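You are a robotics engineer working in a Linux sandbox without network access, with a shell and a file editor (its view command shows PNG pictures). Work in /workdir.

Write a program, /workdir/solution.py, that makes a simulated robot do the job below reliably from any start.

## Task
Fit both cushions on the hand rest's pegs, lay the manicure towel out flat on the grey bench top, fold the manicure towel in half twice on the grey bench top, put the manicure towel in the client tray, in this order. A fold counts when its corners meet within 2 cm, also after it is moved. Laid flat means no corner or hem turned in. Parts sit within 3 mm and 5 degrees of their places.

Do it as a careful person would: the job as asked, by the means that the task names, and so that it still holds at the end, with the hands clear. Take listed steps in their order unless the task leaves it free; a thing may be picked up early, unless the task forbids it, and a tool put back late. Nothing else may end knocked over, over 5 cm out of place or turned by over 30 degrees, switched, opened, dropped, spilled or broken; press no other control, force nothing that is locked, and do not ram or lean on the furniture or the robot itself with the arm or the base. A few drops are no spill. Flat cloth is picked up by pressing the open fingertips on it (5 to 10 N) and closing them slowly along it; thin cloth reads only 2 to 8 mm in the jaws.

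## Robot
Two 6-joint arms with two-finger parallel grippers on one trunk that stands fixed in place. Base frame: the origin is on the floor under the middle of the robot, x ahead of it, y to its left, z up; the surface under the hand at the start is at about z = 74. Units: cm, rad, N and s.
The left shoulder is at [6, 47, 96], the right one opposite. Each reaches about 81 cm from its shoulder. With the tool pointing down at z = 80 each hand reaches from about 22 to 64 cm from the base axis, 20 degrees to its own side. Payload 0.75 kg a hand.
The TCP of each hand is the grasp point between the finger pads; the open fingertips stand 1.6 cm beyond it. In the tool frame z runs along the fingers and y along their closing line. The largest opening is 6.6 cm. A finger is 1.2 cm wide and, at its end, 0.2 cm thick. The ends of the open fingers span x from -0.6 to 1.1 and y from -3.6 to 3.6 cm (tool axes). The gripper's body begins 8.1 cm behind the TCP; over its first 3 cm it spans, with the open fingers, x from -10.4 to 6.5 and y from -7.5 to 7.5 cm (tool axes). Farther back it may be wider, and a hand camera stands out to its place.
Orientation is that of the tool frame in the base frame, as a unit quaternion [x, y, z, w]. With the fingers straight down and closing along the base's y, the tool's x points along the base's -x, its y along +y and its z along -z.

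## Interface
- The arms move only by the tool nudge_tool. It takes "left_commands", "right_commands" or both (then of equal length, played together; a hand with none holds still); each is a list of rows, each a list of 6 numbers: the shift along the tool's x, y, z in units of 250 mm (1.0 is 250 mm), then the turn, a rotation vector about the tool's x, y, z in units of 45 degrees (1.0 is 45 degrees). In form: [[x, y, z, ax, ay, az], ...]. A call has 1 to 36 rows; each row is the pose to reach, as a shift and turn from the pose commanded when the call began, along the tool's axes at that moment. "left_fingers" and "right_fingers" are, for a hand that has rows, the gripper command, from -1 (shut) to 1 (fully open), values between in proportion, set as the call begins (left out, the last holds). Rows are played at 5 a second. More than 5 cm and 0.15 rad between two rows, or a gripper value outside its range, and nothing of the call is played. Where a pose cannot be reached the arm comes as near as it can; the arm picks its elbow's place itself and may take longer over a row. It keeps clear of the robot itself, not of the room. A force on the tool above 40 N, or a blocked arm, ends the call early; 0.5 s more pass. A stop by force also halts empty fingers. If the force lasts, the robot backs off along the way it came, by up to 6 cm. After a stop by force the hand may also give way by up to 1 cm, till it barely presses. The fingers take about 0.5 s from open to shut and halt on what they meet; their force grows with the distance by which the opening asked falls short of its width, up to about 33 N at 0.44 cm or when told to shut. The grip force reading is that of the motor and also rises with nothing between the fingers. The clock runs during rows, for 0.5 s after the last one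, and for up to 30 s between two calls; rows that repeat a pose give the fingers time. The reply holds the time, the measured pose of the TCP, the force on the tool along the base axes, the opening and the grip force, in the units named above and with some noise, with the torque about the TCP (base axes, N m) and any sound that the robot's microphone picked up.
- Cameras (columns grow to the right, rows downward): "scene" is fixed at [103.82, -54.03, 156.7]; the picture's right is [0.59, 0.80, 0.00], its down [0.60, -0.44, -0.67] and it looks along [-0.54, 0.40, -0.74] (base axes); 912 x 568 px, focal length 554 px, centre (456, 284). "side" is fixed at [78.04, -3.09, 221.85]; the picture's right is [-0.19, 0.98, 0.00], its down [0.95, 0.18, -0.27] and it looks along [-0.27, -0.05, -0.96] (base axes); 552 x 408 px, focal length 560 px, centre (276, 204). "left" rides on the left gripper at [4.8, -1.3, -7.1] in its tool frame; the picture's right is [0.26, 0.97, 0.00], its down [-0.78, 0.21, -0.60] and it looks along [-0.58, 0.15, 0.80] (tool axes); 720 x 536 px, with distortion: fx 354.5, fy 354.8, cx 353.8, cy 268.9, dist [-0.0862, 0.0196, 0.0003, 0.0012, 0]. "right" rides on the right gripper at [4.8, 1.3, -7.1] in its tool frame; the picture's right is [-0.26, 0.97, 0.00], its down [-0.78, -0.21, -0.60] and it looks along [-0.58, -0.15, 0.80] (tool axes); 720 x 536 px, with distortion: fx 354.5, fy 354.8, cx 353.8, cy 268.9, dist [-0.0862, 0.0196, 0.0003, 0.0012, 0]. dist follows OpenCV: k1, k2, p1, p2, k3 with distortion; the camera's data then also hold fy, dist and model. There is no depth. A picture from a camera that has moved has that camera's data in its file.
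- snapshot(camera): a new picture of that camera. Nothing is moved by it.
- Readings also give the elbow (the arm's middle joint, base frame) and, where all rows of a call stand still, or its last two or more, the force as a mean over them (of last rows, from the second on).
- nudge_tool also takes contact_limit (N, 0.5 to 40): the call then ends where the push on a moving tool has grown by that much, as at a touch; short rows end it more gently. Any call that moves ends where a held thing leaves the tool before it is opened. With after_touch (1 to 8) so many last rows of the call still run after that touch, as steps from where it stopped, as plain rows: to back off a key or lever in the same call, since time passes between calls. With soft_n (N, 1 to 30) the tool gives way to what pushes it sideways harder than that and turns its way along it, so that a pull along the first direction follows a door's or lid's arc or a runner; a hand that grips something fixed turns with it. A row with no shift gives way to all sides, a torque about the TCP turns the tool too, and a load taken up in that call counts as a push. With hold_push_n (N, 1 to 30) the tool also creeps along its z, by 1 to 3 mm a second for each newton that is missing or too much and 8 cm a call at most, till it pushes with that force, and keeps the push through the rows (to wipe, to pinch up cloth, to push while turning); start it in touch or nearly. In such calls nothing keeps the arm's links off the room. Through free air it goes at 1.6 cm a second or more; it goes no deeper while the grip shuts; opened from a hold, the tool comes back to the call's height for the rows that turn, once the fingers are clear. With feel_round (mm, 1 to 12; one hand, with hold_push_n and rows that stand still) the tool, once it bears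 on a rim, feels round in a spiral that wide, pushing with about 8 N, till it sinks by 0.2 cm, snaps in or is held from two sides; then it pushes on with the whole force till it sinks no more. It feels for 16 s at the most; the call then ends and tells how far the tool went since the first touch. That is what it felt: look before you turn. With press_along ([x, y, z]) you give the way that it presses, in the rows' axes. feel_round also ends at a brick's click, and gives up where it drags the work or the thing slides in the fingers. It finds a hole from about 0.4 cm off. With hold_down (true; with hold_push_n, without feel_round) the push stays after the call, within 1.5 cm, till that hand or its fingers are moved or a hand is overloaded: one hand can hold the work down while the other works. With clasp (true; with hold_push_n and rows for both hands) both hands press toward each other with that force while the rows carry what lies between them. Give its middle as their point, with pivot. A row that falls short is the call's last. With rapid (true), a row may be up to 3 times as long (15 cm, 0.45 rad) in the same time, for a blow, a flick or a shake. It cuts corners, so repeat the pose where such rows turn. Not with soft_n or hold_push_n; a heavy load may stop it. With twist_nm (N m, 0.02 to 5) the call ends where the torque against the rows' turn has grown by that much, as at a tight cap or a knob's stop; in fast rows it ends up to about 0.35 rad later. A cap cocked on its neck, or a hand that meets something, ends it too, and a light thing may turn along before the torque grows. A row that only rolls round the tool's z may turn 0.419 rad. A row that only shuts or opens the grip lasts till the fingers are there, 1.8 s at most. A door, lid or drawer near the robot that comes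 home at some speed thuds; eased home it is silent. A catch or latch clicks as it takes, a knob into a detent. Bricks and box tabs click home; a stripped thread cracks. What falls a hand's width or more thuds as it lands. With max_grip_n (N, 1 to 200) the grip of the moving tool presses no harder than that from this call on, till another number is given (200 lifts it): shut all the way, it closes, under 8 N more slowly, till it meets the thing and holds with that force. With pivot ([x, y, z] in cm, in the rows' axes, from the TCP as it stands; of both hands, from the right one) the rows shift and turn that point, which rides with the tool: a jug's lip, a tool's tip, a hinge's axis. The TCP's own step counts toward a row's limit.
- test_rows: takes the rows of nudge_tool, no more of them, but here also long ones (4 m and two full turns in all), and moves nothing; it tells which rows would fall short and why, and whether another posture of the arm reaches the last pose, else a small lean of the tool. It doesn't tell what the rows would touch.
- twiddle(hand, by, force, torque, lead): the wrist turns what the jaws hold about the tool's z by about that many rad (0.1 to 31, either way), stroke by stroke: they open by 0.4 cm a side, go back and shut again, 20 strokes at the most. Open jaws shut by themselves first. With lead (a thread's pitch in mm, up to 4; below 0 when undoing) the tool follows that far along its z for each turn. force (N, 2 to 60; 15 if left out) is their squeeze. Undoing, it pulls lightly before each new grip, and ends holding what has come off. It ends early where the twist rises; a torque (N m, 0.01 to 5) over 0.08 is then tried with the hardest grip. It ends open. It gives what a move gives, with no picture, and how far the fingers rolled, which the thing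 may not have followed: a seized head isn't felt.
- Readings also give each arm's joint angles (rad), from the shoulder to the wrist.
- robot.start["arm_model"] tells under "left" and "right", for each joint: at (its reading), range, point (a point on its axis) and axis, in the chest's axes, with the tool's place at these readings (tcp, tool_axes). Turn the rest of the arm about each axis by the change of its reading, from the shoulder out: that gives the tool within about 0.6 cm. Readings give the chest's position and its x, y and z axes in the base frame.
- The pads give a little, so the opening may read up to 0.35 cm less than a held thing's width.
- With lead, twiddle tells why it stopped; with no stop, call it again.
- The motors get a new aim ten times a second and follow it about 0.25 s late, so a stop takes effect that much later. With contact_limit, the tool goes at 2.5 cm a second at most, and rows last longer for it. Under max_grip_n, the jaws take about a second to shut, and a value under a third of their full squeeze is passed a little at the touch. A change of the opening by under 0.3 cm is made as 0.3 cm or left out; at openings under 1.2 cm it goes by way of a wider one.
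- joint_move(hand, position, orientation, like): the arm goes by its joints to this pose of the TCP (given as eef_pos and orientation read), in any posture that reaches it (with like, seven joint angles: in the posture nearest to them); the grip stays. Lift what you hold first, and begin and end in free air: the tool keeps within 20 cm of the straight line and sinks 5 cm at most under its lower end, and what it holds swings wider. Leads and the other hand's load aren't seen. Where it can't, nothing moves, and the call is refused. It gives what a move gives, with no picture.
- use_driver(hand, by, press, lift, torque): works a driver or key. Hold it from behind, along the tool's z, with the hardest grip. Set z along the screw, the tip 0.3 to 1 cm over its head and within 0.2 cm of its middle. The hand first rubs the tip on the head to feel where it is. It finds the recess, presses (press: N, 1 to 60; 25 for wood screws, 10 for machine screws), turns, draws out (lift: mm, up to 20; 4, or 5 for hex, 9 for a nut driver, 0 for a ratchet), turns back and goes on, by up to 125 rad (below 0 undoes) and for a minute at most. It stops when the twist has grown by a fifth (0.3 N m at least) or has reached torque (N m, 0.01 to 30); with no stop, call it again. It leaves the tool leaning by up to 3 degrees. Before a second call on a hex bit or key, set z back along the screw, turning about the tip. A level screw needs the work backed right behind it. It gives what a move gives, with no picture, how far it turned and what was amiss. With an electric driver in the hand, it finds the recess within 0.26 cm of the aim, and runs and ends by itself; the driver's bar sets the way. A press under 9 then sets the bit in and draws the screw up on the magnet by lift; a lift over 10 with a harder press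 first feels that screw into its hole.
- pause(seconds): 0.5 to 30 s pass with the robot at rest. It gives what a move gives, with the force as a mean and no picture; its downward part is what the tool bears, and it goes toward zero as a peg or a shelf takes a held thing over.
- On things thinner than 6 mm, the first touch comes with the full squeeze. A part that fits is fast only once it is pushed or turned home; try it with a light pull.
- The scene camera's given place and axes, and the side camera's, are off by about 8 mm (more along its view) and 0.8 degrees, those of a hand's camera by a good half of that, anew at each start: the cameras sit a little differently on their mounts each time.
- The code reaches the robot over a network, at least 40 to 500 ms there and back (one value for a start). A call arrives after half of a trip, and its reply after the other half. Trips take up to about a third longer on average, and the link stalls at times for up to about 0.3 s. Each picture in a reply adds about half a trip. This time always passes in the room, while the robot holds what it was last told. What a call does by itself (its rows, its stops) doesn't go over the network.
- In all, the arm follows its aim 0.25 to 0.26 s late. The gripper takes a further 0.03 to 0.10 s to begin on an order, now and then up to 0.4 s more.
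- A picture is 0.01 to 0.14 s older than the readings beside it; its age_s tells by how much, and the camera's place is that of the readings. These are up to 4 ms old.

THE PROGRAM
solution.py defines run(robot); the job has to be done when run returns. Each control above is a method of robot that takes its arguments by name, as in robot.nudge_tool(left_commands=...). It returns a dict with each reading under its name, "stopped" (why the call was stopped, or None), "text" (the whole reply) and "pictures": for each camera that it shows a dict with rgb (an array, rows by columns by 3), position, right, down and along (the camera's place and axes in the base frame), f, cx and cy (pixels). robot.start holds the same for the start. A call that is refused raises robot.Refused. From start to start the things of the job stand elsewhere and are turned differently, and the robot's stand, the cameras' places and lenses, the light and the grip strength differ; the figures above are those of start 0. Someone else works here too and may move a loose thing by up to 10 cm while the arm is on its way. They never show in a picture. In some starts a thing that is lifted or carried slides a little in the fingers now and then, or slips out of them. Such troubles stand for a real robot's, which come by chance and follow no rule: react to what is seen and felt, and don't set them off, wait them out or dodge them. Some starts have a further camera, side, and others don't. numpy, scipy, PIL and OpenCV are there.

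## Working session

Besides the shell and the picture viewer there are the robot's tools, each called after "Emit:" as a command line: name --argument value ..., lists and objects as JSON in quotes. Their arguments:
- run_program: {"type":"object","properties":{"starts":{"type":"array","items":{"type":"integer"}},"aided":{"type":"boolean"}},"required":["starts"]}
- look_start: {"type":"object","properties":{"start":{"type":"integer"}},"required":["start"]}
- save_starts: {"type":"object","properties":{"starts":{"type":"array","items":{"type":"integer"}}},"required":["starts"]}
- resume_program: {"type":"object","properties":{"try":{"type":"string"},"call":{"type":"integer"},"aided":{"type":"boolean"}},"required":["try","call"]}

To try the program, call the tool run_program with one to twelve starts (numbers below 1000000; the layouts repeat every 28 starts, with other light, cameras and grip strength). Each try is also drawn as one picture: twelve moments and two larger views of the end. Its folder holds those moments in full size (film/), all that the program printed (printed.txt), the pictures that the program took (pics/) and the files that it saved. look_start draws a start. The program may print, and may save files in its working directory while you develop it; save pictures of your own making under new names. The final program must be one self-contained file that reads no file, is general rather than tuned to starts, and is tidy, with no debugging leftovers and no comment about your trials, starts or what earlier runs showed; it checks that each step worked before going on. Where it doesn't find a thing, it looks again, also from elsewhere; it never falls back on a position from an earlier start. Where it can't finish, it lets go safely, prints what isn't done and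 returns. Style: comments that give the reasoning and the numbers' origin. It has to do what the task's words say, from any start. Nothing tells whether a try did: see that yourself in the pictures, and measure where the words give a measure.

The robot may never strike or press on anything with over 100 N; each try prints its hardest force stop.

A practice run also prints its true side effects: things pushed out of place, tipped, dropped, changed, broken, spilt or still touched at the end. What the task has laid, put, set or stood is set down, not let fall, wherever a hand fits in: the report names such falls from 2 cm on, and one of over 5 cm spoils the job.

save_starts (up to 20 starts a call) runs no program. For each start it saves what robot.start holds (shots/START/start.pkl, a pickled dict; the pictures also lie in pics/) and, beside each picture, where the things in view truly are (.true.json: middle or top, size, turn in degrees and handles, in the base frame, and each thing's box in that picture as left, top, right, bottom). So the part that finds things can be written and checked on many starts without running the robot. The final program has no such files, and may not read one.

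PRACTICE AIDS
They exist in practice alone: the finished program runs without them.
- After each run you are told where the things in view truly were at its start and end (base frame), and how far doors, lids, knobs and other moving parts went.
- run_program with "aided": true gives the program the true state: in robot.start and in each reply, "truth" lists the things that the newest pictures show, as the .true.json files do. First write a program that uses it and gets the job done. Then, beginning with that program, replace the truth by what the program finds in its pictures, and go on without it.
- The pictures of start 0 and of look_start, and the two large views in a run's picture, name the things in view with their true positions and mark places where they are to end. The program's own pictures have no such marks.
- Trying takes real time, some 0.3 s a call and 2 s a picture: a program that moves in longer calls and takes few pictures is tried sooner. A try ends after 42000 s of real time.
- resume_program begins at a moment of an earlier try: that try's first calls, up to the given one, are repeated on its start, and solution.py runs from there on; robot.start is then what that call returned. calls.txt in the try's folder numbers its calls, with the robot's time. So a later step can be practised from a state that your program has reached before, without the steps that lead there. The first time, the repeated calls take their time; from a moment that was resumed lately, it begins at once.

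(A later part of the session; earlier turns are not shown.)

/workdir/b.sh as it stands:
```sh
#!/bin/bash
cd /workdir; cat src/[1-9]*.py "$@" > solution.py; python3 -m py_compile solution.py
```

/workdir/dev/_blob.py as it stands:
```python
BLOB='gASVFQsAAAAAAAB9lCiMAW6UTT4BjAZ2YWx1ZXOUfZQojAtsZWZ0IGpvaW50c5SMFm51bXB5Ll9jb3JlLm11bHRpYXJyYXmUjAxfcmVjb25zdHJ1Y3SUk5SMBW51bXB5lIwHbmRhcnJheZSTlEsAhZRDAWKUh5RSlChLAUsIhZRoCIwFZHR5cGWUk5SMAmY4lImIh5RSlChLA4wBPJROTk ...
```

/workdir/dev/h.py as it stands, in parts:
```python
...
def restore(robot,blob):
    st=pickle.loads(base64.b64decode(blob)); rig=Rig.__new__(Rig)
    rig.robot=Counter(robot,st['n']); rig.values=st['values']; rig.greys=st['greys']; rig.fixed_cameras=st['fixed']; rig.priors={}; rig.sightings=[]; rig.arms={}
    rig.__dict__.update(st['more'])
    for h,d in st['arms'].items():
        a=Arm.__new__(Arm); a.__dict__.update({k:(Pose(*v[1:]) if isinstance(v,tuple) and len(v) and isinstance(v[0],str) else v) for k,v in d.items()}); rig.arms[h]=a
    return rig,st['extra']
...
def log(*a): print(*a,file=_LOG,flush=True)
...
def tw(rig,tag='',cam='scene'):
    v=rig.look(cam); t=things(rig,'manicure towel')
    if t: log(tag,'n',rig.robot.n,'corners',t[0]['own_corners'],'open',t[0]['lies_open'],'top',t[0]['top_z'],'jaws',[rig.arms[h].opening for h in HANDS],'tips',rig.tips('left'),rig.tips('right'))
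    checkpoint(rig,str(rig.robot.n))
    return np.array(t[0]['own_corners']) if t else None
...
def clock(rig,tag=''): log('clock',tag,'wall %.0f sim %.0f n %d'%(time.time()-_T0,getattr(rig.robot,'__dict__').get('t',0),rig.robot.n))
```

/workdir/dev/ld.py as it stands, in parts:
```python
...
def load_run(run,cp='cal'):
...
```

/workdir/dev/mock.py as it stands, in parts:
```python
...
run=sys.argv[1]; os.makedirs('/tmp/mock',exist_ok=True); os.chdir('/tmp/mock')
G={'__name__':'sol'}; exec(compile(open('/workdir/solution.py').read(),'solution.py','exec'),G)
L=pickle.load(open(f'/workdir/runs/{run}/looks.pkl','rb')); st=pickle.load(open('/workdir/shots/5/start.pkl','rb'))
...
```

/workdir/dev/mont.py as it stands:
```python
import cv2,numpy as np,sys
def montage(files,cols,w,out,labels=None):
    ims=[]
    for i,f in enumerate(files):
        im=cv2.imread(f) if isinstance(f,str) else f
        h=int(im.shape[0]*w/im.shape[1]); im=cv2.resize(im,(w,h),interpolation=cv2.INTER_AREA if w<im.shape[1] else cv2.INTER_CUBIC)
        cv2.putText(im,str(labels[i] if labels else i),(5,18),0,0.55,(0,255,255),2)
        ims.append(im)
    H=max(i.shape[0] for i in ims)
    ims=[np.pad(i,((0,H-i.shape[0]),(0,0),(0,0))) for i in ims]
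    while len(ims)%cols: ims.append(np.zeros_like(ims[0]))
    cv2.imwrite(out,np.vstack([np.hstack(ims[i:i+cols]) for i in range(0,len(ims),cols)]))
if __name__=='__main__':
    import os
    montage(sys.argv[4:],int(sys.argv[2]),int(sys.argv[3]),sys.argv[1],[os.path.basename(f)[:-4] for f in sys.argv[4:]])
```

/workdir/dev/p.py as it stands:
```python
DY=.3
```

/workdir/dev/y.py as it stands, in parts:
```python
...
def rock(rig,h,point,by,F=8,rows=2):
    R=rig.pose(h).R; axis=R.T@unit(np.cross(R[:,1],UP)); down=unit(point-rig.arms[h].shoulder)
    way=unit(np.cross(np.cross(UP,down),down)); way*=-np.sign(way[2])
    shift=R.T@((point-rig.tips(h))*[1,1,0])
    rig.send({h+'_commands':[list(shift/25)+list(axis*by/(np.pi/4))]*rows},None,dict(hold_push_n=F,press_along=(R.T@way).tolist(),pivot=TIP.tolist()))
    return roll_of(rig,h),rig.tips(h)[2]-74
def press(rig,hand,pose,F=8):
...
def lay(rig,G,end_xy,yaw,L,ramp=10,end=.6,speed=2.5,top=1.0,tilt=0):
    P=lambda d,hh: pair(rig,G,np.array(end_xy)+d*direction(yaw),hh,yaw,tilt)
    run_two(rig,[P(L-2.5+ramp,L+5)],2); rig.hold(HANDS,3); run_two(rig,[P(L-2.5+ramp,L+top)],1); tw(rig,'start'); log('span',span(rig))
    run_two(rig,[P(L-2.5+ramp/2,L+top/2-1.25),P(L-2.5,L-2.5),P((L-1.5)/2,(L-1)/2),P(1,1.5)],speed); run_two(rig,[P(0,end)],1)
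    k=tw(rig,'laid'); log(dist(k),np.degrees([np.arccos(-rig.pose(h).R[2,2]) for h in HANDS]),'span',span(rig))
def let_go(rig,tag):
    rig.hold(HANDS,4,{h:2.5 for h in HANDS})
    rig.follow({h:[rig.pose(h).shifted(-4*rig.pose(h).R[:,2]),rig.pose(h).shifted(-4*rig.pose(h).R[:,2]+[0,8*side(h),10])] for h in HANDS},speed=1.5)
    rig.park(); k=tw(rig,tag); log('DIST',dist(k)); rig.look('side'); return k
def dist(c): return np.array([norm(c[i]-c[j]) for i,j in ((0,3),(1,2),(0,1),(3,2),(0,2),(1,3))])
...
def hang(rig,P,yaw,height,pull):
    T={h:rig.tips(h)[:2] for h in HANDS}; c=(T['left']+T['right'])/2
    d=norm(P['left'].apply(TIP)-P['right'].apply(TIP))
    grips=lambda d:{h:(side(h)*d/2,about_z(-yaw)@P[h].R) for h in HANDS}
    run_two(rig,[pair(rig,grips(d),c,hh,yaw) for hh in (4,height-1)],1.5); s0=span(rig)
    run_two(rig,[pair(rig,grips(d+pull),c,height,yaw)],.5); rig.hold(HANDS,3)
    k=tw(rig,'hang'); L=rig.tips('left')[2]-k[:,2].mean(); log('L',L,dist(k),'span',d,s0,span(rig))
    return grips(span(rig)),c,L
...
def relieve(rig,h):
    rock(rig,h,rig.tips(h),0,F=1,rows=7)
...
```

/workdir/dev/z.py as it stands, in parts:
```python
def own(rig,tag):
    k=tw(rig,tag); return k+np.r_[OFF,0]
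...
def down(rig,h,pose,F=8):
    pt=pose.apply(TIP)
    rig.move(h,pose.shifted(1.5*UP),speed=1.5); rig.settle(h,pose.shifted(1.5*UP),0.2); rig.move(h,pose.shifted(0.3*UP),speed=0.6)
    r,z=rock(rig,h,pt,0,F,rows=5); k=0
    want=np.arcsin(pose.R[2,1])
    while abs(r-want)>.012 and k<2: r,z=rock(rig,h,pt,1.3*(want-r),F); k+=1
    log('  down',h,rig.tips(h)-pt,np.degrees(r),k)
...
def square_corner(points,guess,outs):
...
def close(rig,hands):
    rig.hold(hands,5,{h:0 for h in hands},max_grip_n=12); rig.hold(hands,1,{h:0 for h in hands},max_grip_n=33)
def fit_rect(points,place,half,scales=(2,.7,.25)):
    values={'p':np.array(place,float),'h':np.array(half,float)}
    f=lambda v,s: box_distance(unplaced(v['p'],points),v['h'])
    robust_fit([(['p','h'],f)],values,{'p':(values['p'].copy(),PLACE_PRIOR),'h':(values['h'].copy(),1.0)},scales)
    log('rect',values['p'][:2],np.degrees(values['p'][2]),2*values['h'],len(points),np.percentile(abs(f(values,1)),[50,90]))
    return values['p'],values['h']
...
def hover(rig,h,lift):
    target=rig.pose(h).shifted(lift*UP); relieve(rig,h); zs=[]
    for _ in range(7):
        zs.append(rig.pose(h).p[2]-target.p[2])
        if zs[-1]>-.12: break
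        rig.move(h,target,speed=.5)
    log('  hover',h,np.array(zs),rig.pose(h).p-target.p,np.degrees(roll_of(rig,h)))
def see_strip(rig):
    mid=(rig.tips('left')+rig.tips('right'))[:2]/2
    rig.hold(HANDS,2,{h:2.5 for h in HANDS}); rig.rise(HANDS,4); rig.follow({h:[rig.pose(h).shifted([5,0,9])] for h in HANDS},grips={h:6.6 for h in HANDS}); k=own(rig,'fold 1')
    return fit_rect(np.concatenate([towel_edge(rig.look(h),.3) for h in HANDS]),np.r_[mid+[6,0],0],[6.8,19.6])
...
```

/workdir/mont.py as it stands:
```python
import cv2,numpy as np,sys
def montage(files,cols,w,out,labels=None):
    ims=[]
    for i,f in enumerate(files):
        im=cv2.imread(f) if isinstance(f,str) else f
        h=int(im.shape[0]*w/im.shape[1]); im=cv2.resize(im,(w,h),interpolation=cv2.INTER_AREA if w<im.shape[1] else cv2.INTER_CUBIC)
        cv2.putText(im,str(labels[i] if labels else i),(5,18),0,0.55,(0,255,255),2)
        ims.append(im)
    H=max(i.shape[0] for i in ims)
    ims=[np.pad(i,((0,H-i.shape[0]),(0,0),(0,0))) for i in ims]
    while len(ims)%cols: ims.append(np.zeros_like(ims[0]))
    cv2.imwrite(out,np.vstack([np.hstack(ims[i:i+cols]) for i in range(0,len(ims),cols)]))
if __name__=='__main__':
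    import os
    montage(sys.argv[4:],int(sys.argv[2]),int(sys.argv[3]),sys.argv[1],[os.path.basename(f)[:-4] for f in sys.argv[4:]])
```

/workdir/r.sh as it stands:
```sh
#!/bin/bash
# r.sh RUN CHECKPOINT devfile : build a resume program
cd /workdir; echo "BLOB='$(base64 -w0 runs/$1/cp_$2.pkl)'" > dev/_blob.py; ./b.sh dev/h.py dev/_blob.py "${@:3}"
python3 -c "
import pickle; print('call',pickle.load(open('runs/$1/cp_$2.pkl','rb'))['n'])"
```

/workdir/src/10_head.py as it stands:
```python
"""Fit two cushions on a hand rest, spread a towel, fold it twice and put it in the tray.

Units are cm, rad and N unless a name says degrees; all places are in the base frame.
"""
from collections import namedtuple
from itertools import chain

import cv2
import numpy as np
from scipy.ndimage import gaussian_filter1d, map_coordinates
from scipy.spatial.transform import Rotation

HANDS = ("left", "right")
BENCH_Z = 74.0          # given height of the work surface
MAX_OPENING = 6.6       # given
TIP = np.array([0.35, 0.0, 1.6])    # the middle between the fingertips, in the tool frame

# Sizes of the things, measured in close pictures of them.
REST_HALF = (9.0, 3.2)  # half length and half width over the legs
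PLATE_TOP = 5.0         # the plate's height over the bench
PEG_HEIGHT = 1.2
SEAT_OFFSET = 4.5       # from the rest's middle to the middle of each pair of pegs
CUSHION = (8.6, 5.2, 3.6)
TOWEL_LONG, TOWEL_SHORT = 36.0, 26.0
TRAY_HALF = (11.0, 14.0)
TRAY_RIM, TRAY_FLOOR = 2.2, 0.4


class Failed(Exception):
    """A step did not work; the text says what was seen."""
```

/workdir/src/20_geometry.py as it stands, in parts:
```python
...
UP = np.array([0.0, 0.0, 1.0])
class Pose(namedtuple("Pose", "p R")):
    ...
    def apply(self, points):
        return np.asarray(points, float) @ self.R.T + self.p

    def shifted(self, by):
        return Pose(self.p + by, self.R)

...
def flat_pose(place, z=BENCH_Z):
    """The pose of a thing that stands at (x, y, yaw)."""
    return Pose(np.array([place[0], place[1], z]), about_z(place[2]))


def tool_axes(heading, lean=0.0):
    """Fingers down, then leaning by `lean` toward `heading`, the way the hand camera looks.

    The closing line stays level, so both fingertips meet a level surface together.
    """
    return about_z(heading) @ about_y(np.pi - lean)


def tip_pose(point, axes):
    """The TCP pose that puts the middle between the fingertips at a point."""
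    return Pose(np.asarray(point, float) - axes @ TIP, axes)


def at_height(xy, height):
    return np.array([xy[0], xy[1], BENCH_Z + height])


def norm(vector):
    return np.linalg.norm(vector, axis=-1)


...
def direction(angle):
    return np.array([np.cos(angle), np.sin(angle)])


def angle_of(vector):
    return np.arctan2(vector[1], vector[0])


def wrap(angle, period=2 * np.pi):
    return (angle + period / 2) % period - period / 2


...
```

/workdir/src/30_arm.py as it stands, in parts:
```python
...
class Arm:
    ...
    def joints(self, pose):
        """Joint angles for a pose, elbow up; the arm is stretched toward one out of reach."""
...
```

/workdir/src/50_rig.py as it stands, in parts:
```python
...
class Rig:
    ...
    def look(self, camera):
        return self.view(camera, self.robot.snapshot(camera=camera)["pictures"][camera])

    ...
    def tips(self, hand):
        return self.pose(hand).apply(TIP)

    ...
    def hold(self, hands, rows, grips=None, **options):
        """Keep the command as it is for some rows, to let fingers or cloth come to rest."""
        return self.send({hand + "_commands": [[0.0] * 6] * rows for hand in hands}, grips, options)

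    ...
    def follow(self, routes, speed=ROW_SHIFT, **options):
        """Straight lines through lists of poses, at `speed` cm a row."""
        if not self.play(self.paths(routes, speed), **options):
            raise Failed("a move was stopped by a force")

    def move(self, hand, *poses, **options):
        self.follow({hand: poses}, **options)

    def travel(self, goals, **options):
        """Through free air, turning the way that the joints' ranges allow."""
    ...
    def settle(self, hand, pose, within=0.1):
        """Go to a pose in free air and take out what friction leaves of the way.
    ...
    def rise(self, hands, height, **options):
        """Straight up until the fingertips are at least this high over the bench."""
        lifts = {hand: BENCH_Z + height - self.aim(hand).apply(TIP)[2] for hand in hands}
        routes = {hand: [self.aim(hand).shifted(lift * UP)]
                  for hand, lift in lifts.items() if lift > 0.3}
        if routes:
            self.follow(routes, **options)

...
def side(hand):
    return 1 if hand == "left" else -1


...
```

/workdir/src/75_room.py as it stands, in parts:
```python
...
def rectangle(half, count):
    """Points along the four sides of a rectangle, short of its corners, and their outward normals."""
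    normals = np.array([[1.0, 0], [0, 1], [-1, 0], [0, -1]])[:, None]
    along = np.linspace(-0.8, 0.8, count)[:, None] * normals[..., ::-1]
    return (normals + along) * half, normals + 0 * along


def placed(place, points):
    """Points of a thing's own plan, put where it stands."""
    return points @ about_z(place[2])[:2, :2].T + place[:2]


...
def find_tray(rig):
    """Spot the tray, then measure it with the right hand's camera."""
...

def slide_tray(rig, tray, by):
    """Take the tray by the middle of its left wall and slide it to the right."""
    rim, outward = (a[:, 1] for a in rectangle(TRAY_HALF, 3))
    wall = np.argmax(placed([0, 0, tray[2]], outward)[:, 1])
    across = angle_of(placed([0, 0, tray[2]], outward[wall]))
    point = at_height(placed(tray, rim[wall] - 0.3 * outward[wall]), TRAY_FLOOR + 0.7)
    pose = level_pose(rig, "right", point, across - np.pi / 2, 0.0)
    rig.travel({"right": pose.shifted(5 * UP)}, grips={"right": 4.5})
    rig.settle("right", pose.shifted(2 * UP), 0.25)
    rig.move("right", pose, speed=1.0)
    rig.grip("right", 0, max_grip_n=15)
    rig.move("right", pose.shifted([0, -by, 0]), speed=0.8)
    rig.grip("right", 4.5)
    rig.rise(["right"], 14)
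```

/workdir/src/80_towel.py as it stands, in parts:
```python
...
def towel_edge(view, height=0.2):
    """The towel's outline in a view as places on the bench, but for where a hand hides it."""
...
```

```bash
cd /workdir; python3 - <<'P'
s=open('src/75_room.py').read()
i=s.index('def slide_tray')
s=s[:i]+'''def tray_route(rig, tray, goal):
    """The right hand's poses that take the tray to a goal by the wall that suits the arm best."""
    arm, options = rig.arms["right"], []
    change = np.r_[goal[:2] - tray[:2], wrap(goal[2] - tray[2], np.pi)]
    places = [flat_pose(tray + share * change) for share in np.linspace(0, 1, 9)]
    for rim, outward in zip(*(a[:, 1] for a in rectangle(TRAY_HALF, 3))):
        for turn in (-np.pi / 2, np.pi / 2):
            grip = tip_pose(np.r_[rim - 0.3 * outward, TRAY_FLOOR + 0.7],
                            tool_axes(angle_of(outward) + turn))
            route = [place @ grip for place in places]
            rolls = [arm.joints(pose)[5] for pose in route]
            ease = min(min(arm.ease(pose), arm.ease(pose.shifted(6 * UP)), (pose.p[0] - 24) / 4)
                       for pose in route)
            # The long walls are nearer to the middle, so the tray twists less in the jaws.
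            score = min(ease, 0.7) - 0.02 * norm(rim) - 0.03 * np.abs(rolls).max()
            options.append((score - 9 * (ease < 0 or np.abs(np.diff(rolls)).max() > 1), route))
    score, route = max(options, key=lambda option: option[0])
    if score < -5:
        raise Failed("the tray is out of reach")
    return route


def slide_tray(rig, tray, goal):
    """Take the tray by the middle of a wall and slide it over the bench."""
    route = tray_route(rig, tray, goal)
    rig.rise(["right"], 10)
    rig.travel({"right": route[0].shifted(6 * UP)}, grips={"right": 3.5})
    rig.settle("right", route[0].shifted(2 * UP), 0.25)
    rig.move("right", route[0], speed=1.0)
    rig.grip("right", 0, max_grip_n=33)
    rig.move("right", *route[1:], speed=1.5)
    rig.grip("right", 3.0)
    rig.rise(["right"], 10)
'''
open('src/75_room.py','w').write(s)
s=open('src/10_head.py').read().replace('36.0, 26.0','39.8, 27.6'); open('src/10_head.py','w').write(s)
P
cat > dev/t24.py <<'P'
def staged(rig,pl,half,DY=0,op=5.3):
    yaw=pl[2]
    R={'left':tool_axes(yaw+np.pi,-np.radians(10)),'right':tool_axes(yaw,0)}
    P=lambda h,x,hh=0: tip_pose(at_height(placed(pl,np.array([x,DY])),hh),R[h])
    G={'right':P('right',half[0]-1.3),'left':P('left',-half[0]+1.4)}
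    rig.travel({'right':G['right'].shifted(4*UP),'left':G['left'].shifted([0,16,9])},grips={h:op for h in HANDS},max_grip_n=33)
    press(rig,'right',G['right']); rig.move('left',G['left'].shifted([-1,0,4])); press(rig,'left',G['left'])
    rig.hold(HANDS,4,{h:2 for h in HANDS},max_grip_n=12); tw(rig,'humped'); rig.look('right')
    hover(rig,'right',.45)
    close(rig,HANDS); tw(rig,'pinched')
    return G,yaw
def apex_drag(rig,guess,tray):
    h='right'; o=np.pi/4
    rig.travel({h:tip_pose(at_height(guess+[0,0],11),tool_axes(o,0))},grips={h:6.6},max_grip_n=33)
    pts=towel_edge(rig.look(h),.5); pl,half=fit_rect(pts,np.r_[guess+[7,10],0],[7,10])
    c=square_corner(pts,placed(pl,-half),[-direction(pl[2]+np.pi/2),-direction(pl[2])]); o+=pl[2]; log('corner',c,guess); pr=c+2.4*direction(o)
    rig.travel({h:tip_pose(at_height(pr,4),tool_axes(o,0))},grips={h:5.8}); down(rig,h,tip_pose(at_height(pr,0),tool_axes(o,0))); rig.look(h)
    close(rig,[h]); relieve(rig,h); rig.look(h); k=own(rig,'apex'); log(dist(k))
    diag=angle_of(half)+pl[2]; end=tray[:2]+9.8*direction(tray[2]-np.radians(35)); pivot=pr+15*direction(diag); poses=[]
    n=int(norm(end-pr)/2)
    for s in np.linspace(0,1,n+1):
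        p=pr+s*(end-pr); a=angle_of(pivot-p); pivot=p+15*direction(a)
        hh=min(1.5+s*n*.7,5,1.2+(1-s)*n*1.5)
        poses.append(tip_pose(at_height(p,hh),tool_axes(o+a-diag,0)))
    log('final diag',np.degrees(a)-180,[round(rig.arms[h].ease(p),1) for p in poses[::4]])
    for seg in np.array_split(np.arange(n+1),4):
        rig.move(h,*[poses[i] for i in seg],speed=2); k=own(rig,'carry'); log(dist(k)); rig.look('side')
    rig.hold([h],3,{h:2.5}); rig.move(h,rig.pose(h).shifted(3*UP),rig.pose(h).shifted(20*UP),speed=2)
    k=own(rig,'tray'); log('RES',dist(k)); rig.look(h); rig.look('side'); clock(rig)
@guarded
def run(robot):
    rig,_=restore(robot,BLOB); clock(rig)
    pl,half=see_strip(rig)
    G,yaw=staged(rig,pl,half,0,5.3)
    if not .28<rig.arms['right'].opening<.65:
        for h in HANDS: rock(rig,h,rig.tips(h),0,F=6,rows=5)
        rig.hold(HANDS,6,{h:6.6 for h in HANDS}); tw(rig,'undone'); rig.rise(HANDS,4); rig.follow({h:[rig.pose(h).shifted([0,side(h)*12,9])] for h in HANDS}); k=tw(rig,'free'); log(dist(k)); rig.look('side')
        G,yaw=staged(rig,pl,half,-.15,6.6)
    G,c,L=hang(rig,G,yaw+np.pi/2,24,.5)
    lay(rig,G,(c[0],-15),np.pi/2,np.clip(L,16.5,19),ramp=12,top=.3,end=1.0,tilt=38); k=let_go(rig,'fold 2'); log('RES',dist(k)); clock(rig)
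    if dist(k).max()>5: return
    tray=np.array([45.9,-38.25,np.radians(6)]); goal=np.array([48.5,-42,np.radians(-38)])
    slide_tray(rig,tray,goal); tray=find_tray(rig); tray[2]=goal[2]+wrap(tray[2]+np.pi/2-goal[2],np.pi); log('tray',tray[:2],np.degrees(tray[2])); clock(rig)
    apex_drag(rig,np.array([c[0]-7,-16.]),tray)
P
grep -n "TRAY_HALF" src/10_head.py; echo "042_start5 318 dev/y.py dev/z.py dev/t24.py" > dev/cur; ./r.sh $(cat dev/cur)
```

```text
25:TRAY_HALF = (11.0, 14.0)
call 318
```

```bash
cd /workdir; sed -i 's/TRAY_HALF = (11.0, 14.0)/TRAY_HALF = (14.0, 11.0)/' src/10_head.py; sed -i 's/wrap(tray\[2\]+np.pi\/2-goal\[2\],np.pi)/wrap(tray[2]-goal[2],np.pi)/' dev/t24.py; ./r.sh $(cat dev/cur); python3 dev/mock.py 061_start5 1800
cat > /tmp/m.py <<'P'
import re
s=open('/workdir/solution.py').read()
s=s.replace("if dist(k).max()>5: return","").replace("tray=find_tray(rig);","tray=goal.copy();")
open('/workdir/solution.py','w').write(s)
P
python3 /tmp/m.py;  python3 dev/mock.py 061_start5 1500 | cut -c1-200; ./r.sh $(cat dev/cur)
```

```text
call 318
mock time 86
.07]
  press right [-2.48 -2.62  0.4 ] [-2.71 -2.37  0.4 ] [-2.37 -1.97  0.42] [-3.05 -2.93  0.4 ] [-2.83 -2.38  0.41] first 0.1 level -0.3 roll -0.3 1 [0 0 0]
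  press left [ 0.    0.42 -1.31] [ 0.01  0.01 -1.32] [ 0.03 -0.1  -1.3 ] [-0.04  0.16 -1.32] [ 0.02 -0.07 -1.31] first -0.8 level -0.3 roll -0.3 1 [0 0 0]
humped n 350 corners [[43.3, 32.3, 74.4], [44.5, -6.3, 74.1], [45.2, -6.5, 74.8], [43.7, 32.2, 74.6]] open 0.5 top 75.3 jaws [2.0, 2.0] tips [39.91 -4.6  72.69] [51.8  -7.69 74.41]
  hover right [-0.45  0.8 ] [0.18 0.15 0.8 ] 0.15508488667083753
pinched n 356 corners [[43.3, 32.3, 74.4], [44.5, -6.3, 74.1], [45.2, -6.5, 74.8], [43.7, 32.2, 74.6]] open 0.5 top 75.3 jaws [0.3, 0.3] tips [39.91 -4.6  72.69] [51.99 -7.53 75.66]
hang n 360 corners [[43.3, 32.3, 74.4], [44.5, -6.3, 74.1], [45.2, -6.5, 74.8], [43.7, 32.2, 74.6]] open 0.5 top 75.3 jaws [0.3, 0.3] tips [38.16 -5.81 96.02] [55.38 -4.81 98.01]
L 21.5452845174123 [ 0.46  1.01 38.62 38.73 38.85 38.51] span 14.758852648335091 17.14593035915258 17.358928448060254
start n 364 corners [[43.3, 32.3, 74.4], [44.5, -6.3, 74.1], [45.2, -6.5, 74.8], [43.7, 32.2, 74.6]] open 0.5 top 75.3 jaws [0.3, 0.3] tips [37.14 13.31 91.83] [52.04 11.17 93.55]
span 15.15020171062786
laid n 367 corners [[43.3, 32.3, 74.4], [44.5, -6.3, 74.1], [45.2, -6.5, 74.8], [43.7, 32.2, 74.6]] open 0.5 top 75.3 jaws [0.3, 0.3] tips [ 37.17 -15.    74.98] [ 55.97 -14.44  76.8 ]
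[ 0.46  1.01 38.62 38.73 38.85 38.51] [54.57 39.67] span 18.893632779752252
fold 2 n 371 corners [[43.3, 32.3, 74.4], [44.5, -6.3, 74.1], [45.2, -6.5, 74.8], [43.7, 32.2, 74.6]] open 0.5 top 75.3 jaws [6.6, 6.6] tips [29.85 36.03 97.96] [ 29.76 -35.97  97.81]
DIST [ 0.46  1.01 38.62 38.73 38.85 38.51]
RES [ 0.46  1.01 38.62 38.73 38.85 38.51]
clock  wall 0 sim 86 n 372

mock time 137
0.13] -0.2534644178409428 0
apex n 402 corners [[43.3, 32.3, 74.4], [44.5, -6.3, 74.1], [45.2, -6.5, 74.8], [43.7, 32.2, 74.6]] open 0.5 top 75.3 jaws [6.6, 0.3] tips [29.85 36.03 97.96] [ 37.47 -18.45  74.13]
[ 0.46  1.01 38.62 38.73 38.85 38.51]
final diag -76.14199902408961 [np.float64(2.0), np.float64(2.1), np.float64(2.1), np.float64(2.2), np.float64(2.2)]
carry n 404 corners [[43.3, 32.3, 74.4], [44.5, -6.3, 74.1], [45.2, -6.5, 74.8], [43.7, 32.2, 74.6]] open 0.5 top 75.3 jaws [6.6, 0.3] tips [29.85 36.03 97.96] [ 41.04 -25.87  79.57]
[ 0.46  1.01 38.62 38.73 38.85 38.51]
carry n 407 corners [[43.3, 32.3, 74.4], [44.5, -6.3, 74.1], [45.2, -6.5, 74.8], [43.7, 32.2, 74.6]] open 0.5 top 75.3 jaws [6.6, 0.3] tips [29.85 36.03 97.96] [ 44.65 -36.01  77.91]
[ 0.46  1.01 38.62 38.73 38.85 38.51]
carry n 410 corners [[43.3, 32.3, 74.4], [44.5, -6.3, 74.1], [45.2, -6.5, 74.8], [43.7, 32.2, 74.6]] open 0.5 top 75.3 jaws [6.6, 0.3] tips [29.85 36.03 97.96] [ 48.05 -43.54  78.98]
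[ 0.46  1.01 38.62 38.73 38.85 38.51]
carry n 413 corners [[43.3, 32.3, 74.4], [44.5, -6.3, 74.1], [45.2, -6.5, 74.8], [43.7, 32.2, 74.6]] open 0.5 top 75.3 jaws [6.6, 0.3] tips [29.85 36.03 97.96] [ 51.49 -51.42  75.2 ]
[ 0.46  1.01 38.62 38.73 38.85 38.51]
tray n 417 corners [[43.3, 32.3, 74.4], [44.5, -6.3, 74.1], [45.2, -6.5, 74.8], [43.7, 32.2, 74.6]] open 0.5 top 75.3 jaws [6.6, 2.5] tips [29.85 36.03 97.96] [ 51.45 -51.43  96.69]
RES [ 0.46  1.01 38.62 38.73 38.85 38.51]
clock  wall 1 sim 137 n 419

call 318
```

Emit:
resume_program --try "042_start5" --call 318 --aided true

```text
start 5: the program ran to its end; ended at 602 s after 96 calls; force stops 0; side effects: none; picture: runs/070_start5/film.png
truly, at the start (base frame, cm): cushion middle [39.5, 39.2, 75.8], turned 127.0 degrees; cushion middle [43.4, 11.7, 75.8], turned -27.0 degrees; manicure towel middle [51.1, -9.8, 76.1], its own corners [[51.1, 1.2, 74.1], [40.4, -8.0, 74.5], [57.4, -20.4, 74.1], [57.5, -4.6, 75.6]], 27% lying open; grey bench top top [58.0, -10.0, 74.0], turned -90.0 degrees; tray top [44.2, -34.8, 74.4], turned -88.0 degrees; hand rest middle [54.0, 24.5, 77.1], turned -90.0 degrees; client tray middle [44.2, -34.8, 75.1], turned -88.0 degrees
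truly, at the end (base frame, cm): cushion middle [54.2, 28.9, 80.8], turned -90.0 degrees; cushion middle [54.2, 20.0, 80.8], turned -90.0 degrees; manicure towel middle [46.9, -38.6, 75.1], its own corners [[41.2, -28.6, 75.2], [41.1, -29.1, 74.9], [42.5, -27.7, 74.6], [42.3, -28.6, 75.3]], 25% lying open; grey bench top top [58.0, -10.0, 74.0], turned -90.0 degrees; tray top [45.0, -39.6, 74.4], turned -110.0 degrees; client tray middle [45.0, -39.6, 75.1], turned -110.0 degrees; hand rest middle [54.2, 24.5, 77.1], turned -90.0 degrees
   [380] right hand out of reach, approached as far as the arm can
```

```bash
cd /workdir; R=$(ls runs|tail -1); echo $R; cut -c1-220 runs/$R/log.txt; ./crop.sh $R 6 3
```

```text
070_start5
clock  wall 1 sim 0 n 318
fold 1 n 322 corners [[44.4, 14.8, 74.4], [44.4, -23.9, 74.1], [45.2, -24.2, 74.8], [44.8, 14.7, 74.6]] open 0.51 top 75.6 jaws [6.6, 6.53] tips [37.24 13.7  86.54] [ 37.03 -23.61  86.45]
rect [38.3  -4.72] -0.4360650896774894 [13.94 39.9 ] 2025 [0.21 0.67]
  press right [0.08 0.22 0.94] [-0.02  0.09  0.5 ] [-0.02  0.08  0.57] [-0.06 -0.08  0.58] [-0.01 -0.01  0.48] first 0.8 level 0.1 roll -0.0 1 [11.2 13.  14.7]
  press left [ 0.12 -0.08  0.6 ] [ 0.2  -0.22  0.59] [ 0.17 -0.18  0.63] [-0.03  0.12  0.65] [-0.02 -0.03  0.56] first 1.1 level 0.6 roll 0.6 3 [  6.4 -14.6  12. ]
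humped n 348 corners [[44.1, 13.2, 74.5], [44.0, -22.4, 74.1], [44.6, -22.5, 74.8], [44.6, 13.1, 74.6]] open 0.48 top 76.0 jaws [1.94, 2.0] tips [32.73 -4.63 74.57] [43.91 -4.73 74.49]
  hover right [-0.39 -0.38 -0.35 -0.31 -0.04] [-0.01 -0.11 -0.04] 0.2155149073714884
pinched n 357 corners [[44.0, 12.8, 74.4], [44.1, -22.1, 74.1], [44.7, -22.1, 74.8], [44.6, 12.2, 74.3]] open 0.47 top 76.9 jaws [0.35, 0.44] tips [32.62 -4.7  74.56] [44.09 -4.69 75.5 ]
hang n 361 corners [[44.0, -3.6, 79.7], [43.8, -4.0, 79.7], [44.3, -6.2, 80.1], [45.4, -3.5, 80.9]] open 0.06 top 99.7 jaws [0.33, 0.4] tips [32.68 -4.62 98.35] [44.18 -4.57 98.21]
L 18.251697135320285 [1.85 2.29 0.45 3.02 2.65 2.06] span 11.238865743393216 11.184328215898311 11.502159465554545
start n 365 corners [[42.7, 14.3, 74.1], [42.8, 14.2, 74.1], [43.8, 11.8, 74.3], [44.2, 14.2, 75.5]] open 0.07 top 94.2 jaws [0.33, 0.37] tips [32.58 12.57 93.05] [44.09 12.79 92.66]
span 11.512406072845767
laid n 368 corners [[42.2, 4.2, 74.4], [41.3, 3.7, 74.2], [42.6, 2.6, 74.1], [43.3, 3.2, 74.6]] open 0.25 top 76.6 jaws [0.33, 0.44] tips [ 32.88 -15.05  75.31] [ 44.23 -14.51  75.23]
[1.5  1.71 1.05 1.05 1.68 2.1 ] [37.19 39.43] span 11.35876984944218
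fold 2 n 372 corners [[43.1, 4.8, 74.4], [42.2, 4.3, 74.2], [43.5, 3.1, 74.1], [44.2, 3.8, 74.5]] open 0.26 top 76.5 jaws [6.58, 6.6] tips [29.56 35.97 97.96] [ 30.05 -35.99  98.42]
DIST [1.49 1.77 1.05 1.07 1.77 2.08]
RES [1.49 1.77 1.05 1.07 1.77 2.08]
clock  wall 341 sim 555 n 373
tray [ 45.   -39.59   2.8 ] 88 [0.01 0.03]
tray [ 45.   -39.59] -19.839479974149768
clock  wall 365 sim 573 n 385
rect [37.68 -5.49] 0.8112595318580663 [13.98 20.08] 542 [0.1  0.34]
corner [ 30.83 -15.64] [ 31.36 -16.  ]
  down right [0.31 0.45 0.41] 0.002882529549300869 0
apex n 397 corners [[42.0, 4.7, 74.4], [41.2, 4.2, 74.2], [42.6, 3.2, 74.1], [42.8, 3.6, 74.7]] open 0.23 top 77.0 jaws [6.58, 0.73] tips [29.71 35.99 98.43] [ 32.59 -13.59  74.41]
[1.39 1.72 0.96 0.75 1.64 1.78]
final diag -67.89773119540125 [np.float64(2.0), np.float64(2.1), np.float64(2.1), np.float64(2.1), np.float64(2.2)]
carry n 399 corners [[36.2, -0.4, 74.4], [35.6, -1.2, 74.2], [37.3, -1.4, 74.1], [37.4, -1.0, 74.7]] open 0.23 top 80.1 jaws [6.58, 0.62] tips [29.71 35.99 98.44] [ 36.29 -20.93  77.96]
[1.37 1.71 1.02 0.73 1.52 1.88]
carry n 402 corners [[36.4, -10.4, 74.4], [36.0, -11.2, 74.2], [37.7, -11.1, 74.1], [37.7, -10.7, 74.7]] open 0.22 top 81.4 jaws [6.58, 0.57] tips [29.71 35.99 98.45] [ 40.98 -29.85  79.22]
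[1.37 1.71 0.92 0.72 1.51 1.84]
carry n 405 corners [[38.2, -19.4, 74.3], [38.1, -20.2, 74.4], [39.6, -19.3, 74.1], [39.7, -19.5, 74.6]] open 0.22 top 81.0 jaws [6.58, 0.57] tips [29.71 35.99 98.46] [ 45.9  -38.42  78.83]
[1.53 1.77 0.81 0.55 1.42 1.76]
carry n 408 corners [[41.2, -28.6, 75.2], [41.1, -29.2, 74.9], [42.5, -27.7, 74.7], [42.3, -28.6, 75.3]] open 0.25 top 77.4 jaws [6.58, 0.57] tips [29.7  35.97 98.47] [ 50.53 -47.49  75.21]
[1.1  2.06 0.68 1.1  1.66 1.4 ]
tray n 412 corners [[41.2, -28.6, 75.2], [41.1, -29.1, 74.9], [42.5, -27.7, 74.6], [42.3, -28.6, 75.3]] open 0.25 top 77.6 jaws [6.58, 2.46] tips [29.7  35.97 98.49] [ 50.59 -47.82  94.6 ]
RES [1.1  2.   0.59 1.16 1.69 1.36]
clock  wall 521 sim 602 n 414
```

View /workdir/v/a.png

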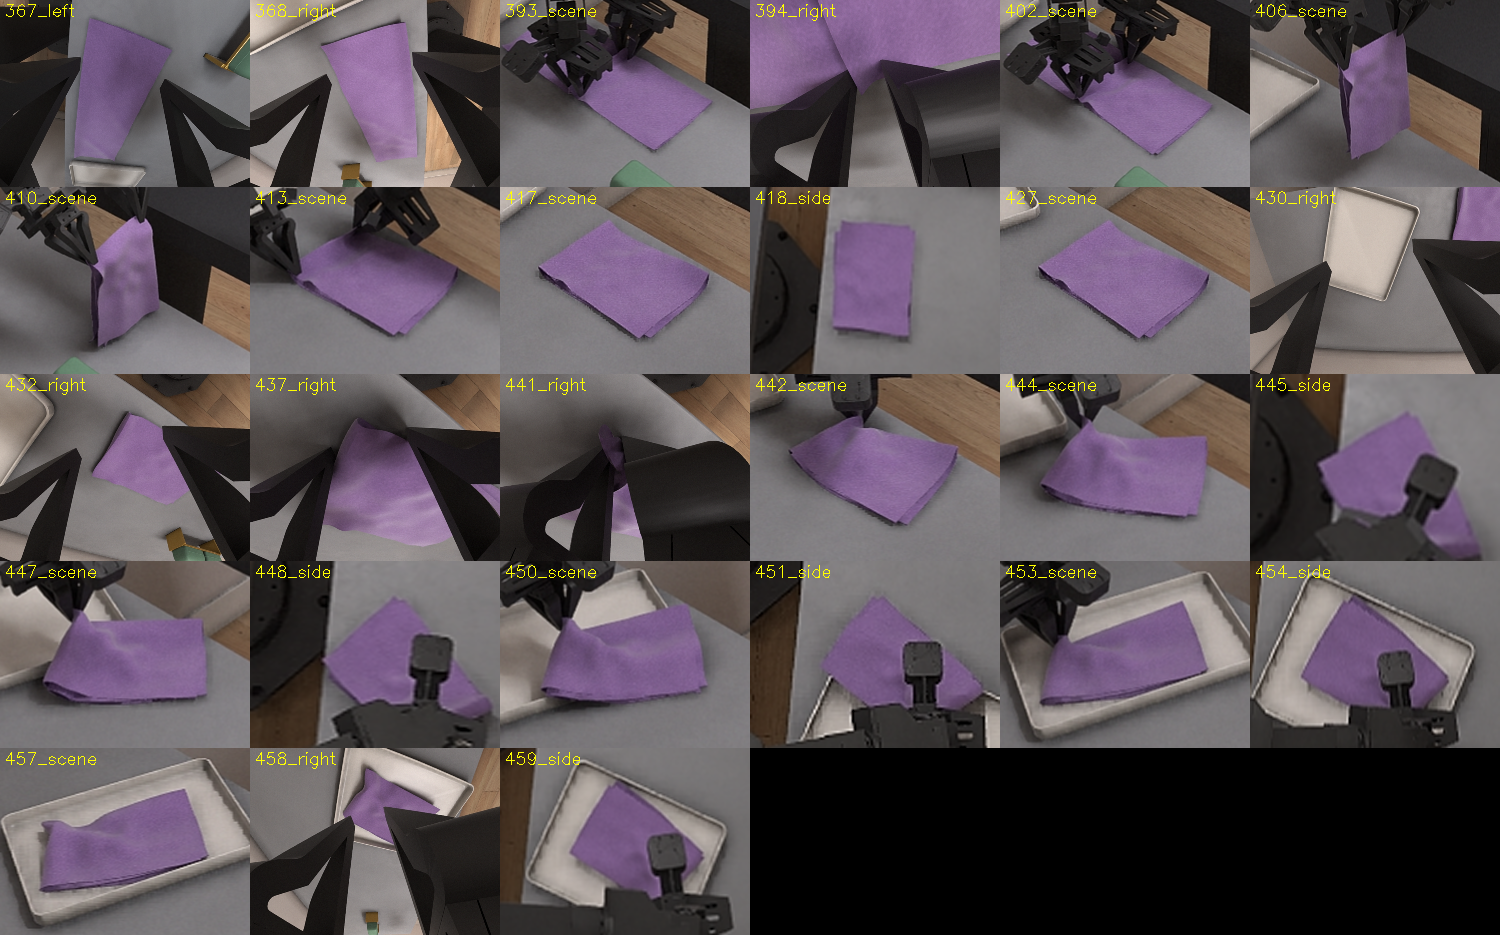

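```bash
cd /workdir; R=070_start5; sed -n '372,386p' runs/$R/calls.txt | cut -c1-260; cat > dev/c3.py <<'P'
from ld import *
rig,L=load_run('/workdir/runs/070_start5','372')
tray=np.array([45.9,-38.25,np.radians(6)]); goal=np.array([48.5,-42,np.radians(-38)])
r=tray_route(rig,tray,goal); a=rig.arms['right']
for p in r: print(p.apply(TIP),a.joints(p),round(a.ease(p),2))
print(a.limits)
P
cd dev; python3 c3.py
```

```text
372 555.3 s snapshot
373 555.4 s snapshot
374 558.2 s nudge_tool
375 559.7 s nudge_tool
376 560.5 s nudge_tool
377 561.5 s nudge_tool
378 562.7 s nudge_tool
379 565.2 s nudge_tool
380 567.0 s nudge_tool
381 568.6 s nudge_tool
382 568.7 s snapshot
383 570.0 s nudge_tool
384 572.8 s nudge_tool
385 572.8 s snapshot
386 575.9 s nudge_tool
[ 47.02 -48.89  75.1 ] [-0.04  0.55  1.83  0.    0.76 -0.15] 1.86
[ 46.32 -49.42  75.1 ] [-0.06  0.54  1.86  0.    0.74 -0.07] 1.81
[ 45.62 -49.85  75.1 ] [-0.07  0.52  1.89 -0.    0.73  0.02] 1.76
[ 44.93 -50.18  75.1 ] [-0.08  0.51  1.92 -0.    0.71  0.1 ] 1.71
[ 44.25 -50.41  75.1 ] [-0.09  0.49  1.95 -0.    0.7   0.19] 1.67
[ 43.6  -50.55  75.1 ] [-0.1   0.48  1.98 -0.    0.69  0.28] 1.62
[ 42.99 -50.6   75.1 ] [-0.1   0.47  2.   -0.    0.67  0.37] 1.58
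[ 42.43 -50.56  75.1 ] [-0.1   0.45  2.03 -0.    0.66  0.47] 1.54
[ 41.91 -50.43  75.1 ] [-0.1   0.44  2.05 -0.    0.65  0.56] 1.5
[[-3.05  3.05]
 [-1.82  1.22]
 [ 0.03  3.11]
 [-3.05  3.05]
 [-1.83  2.2 ]
 [-3.05  3.05]]
```

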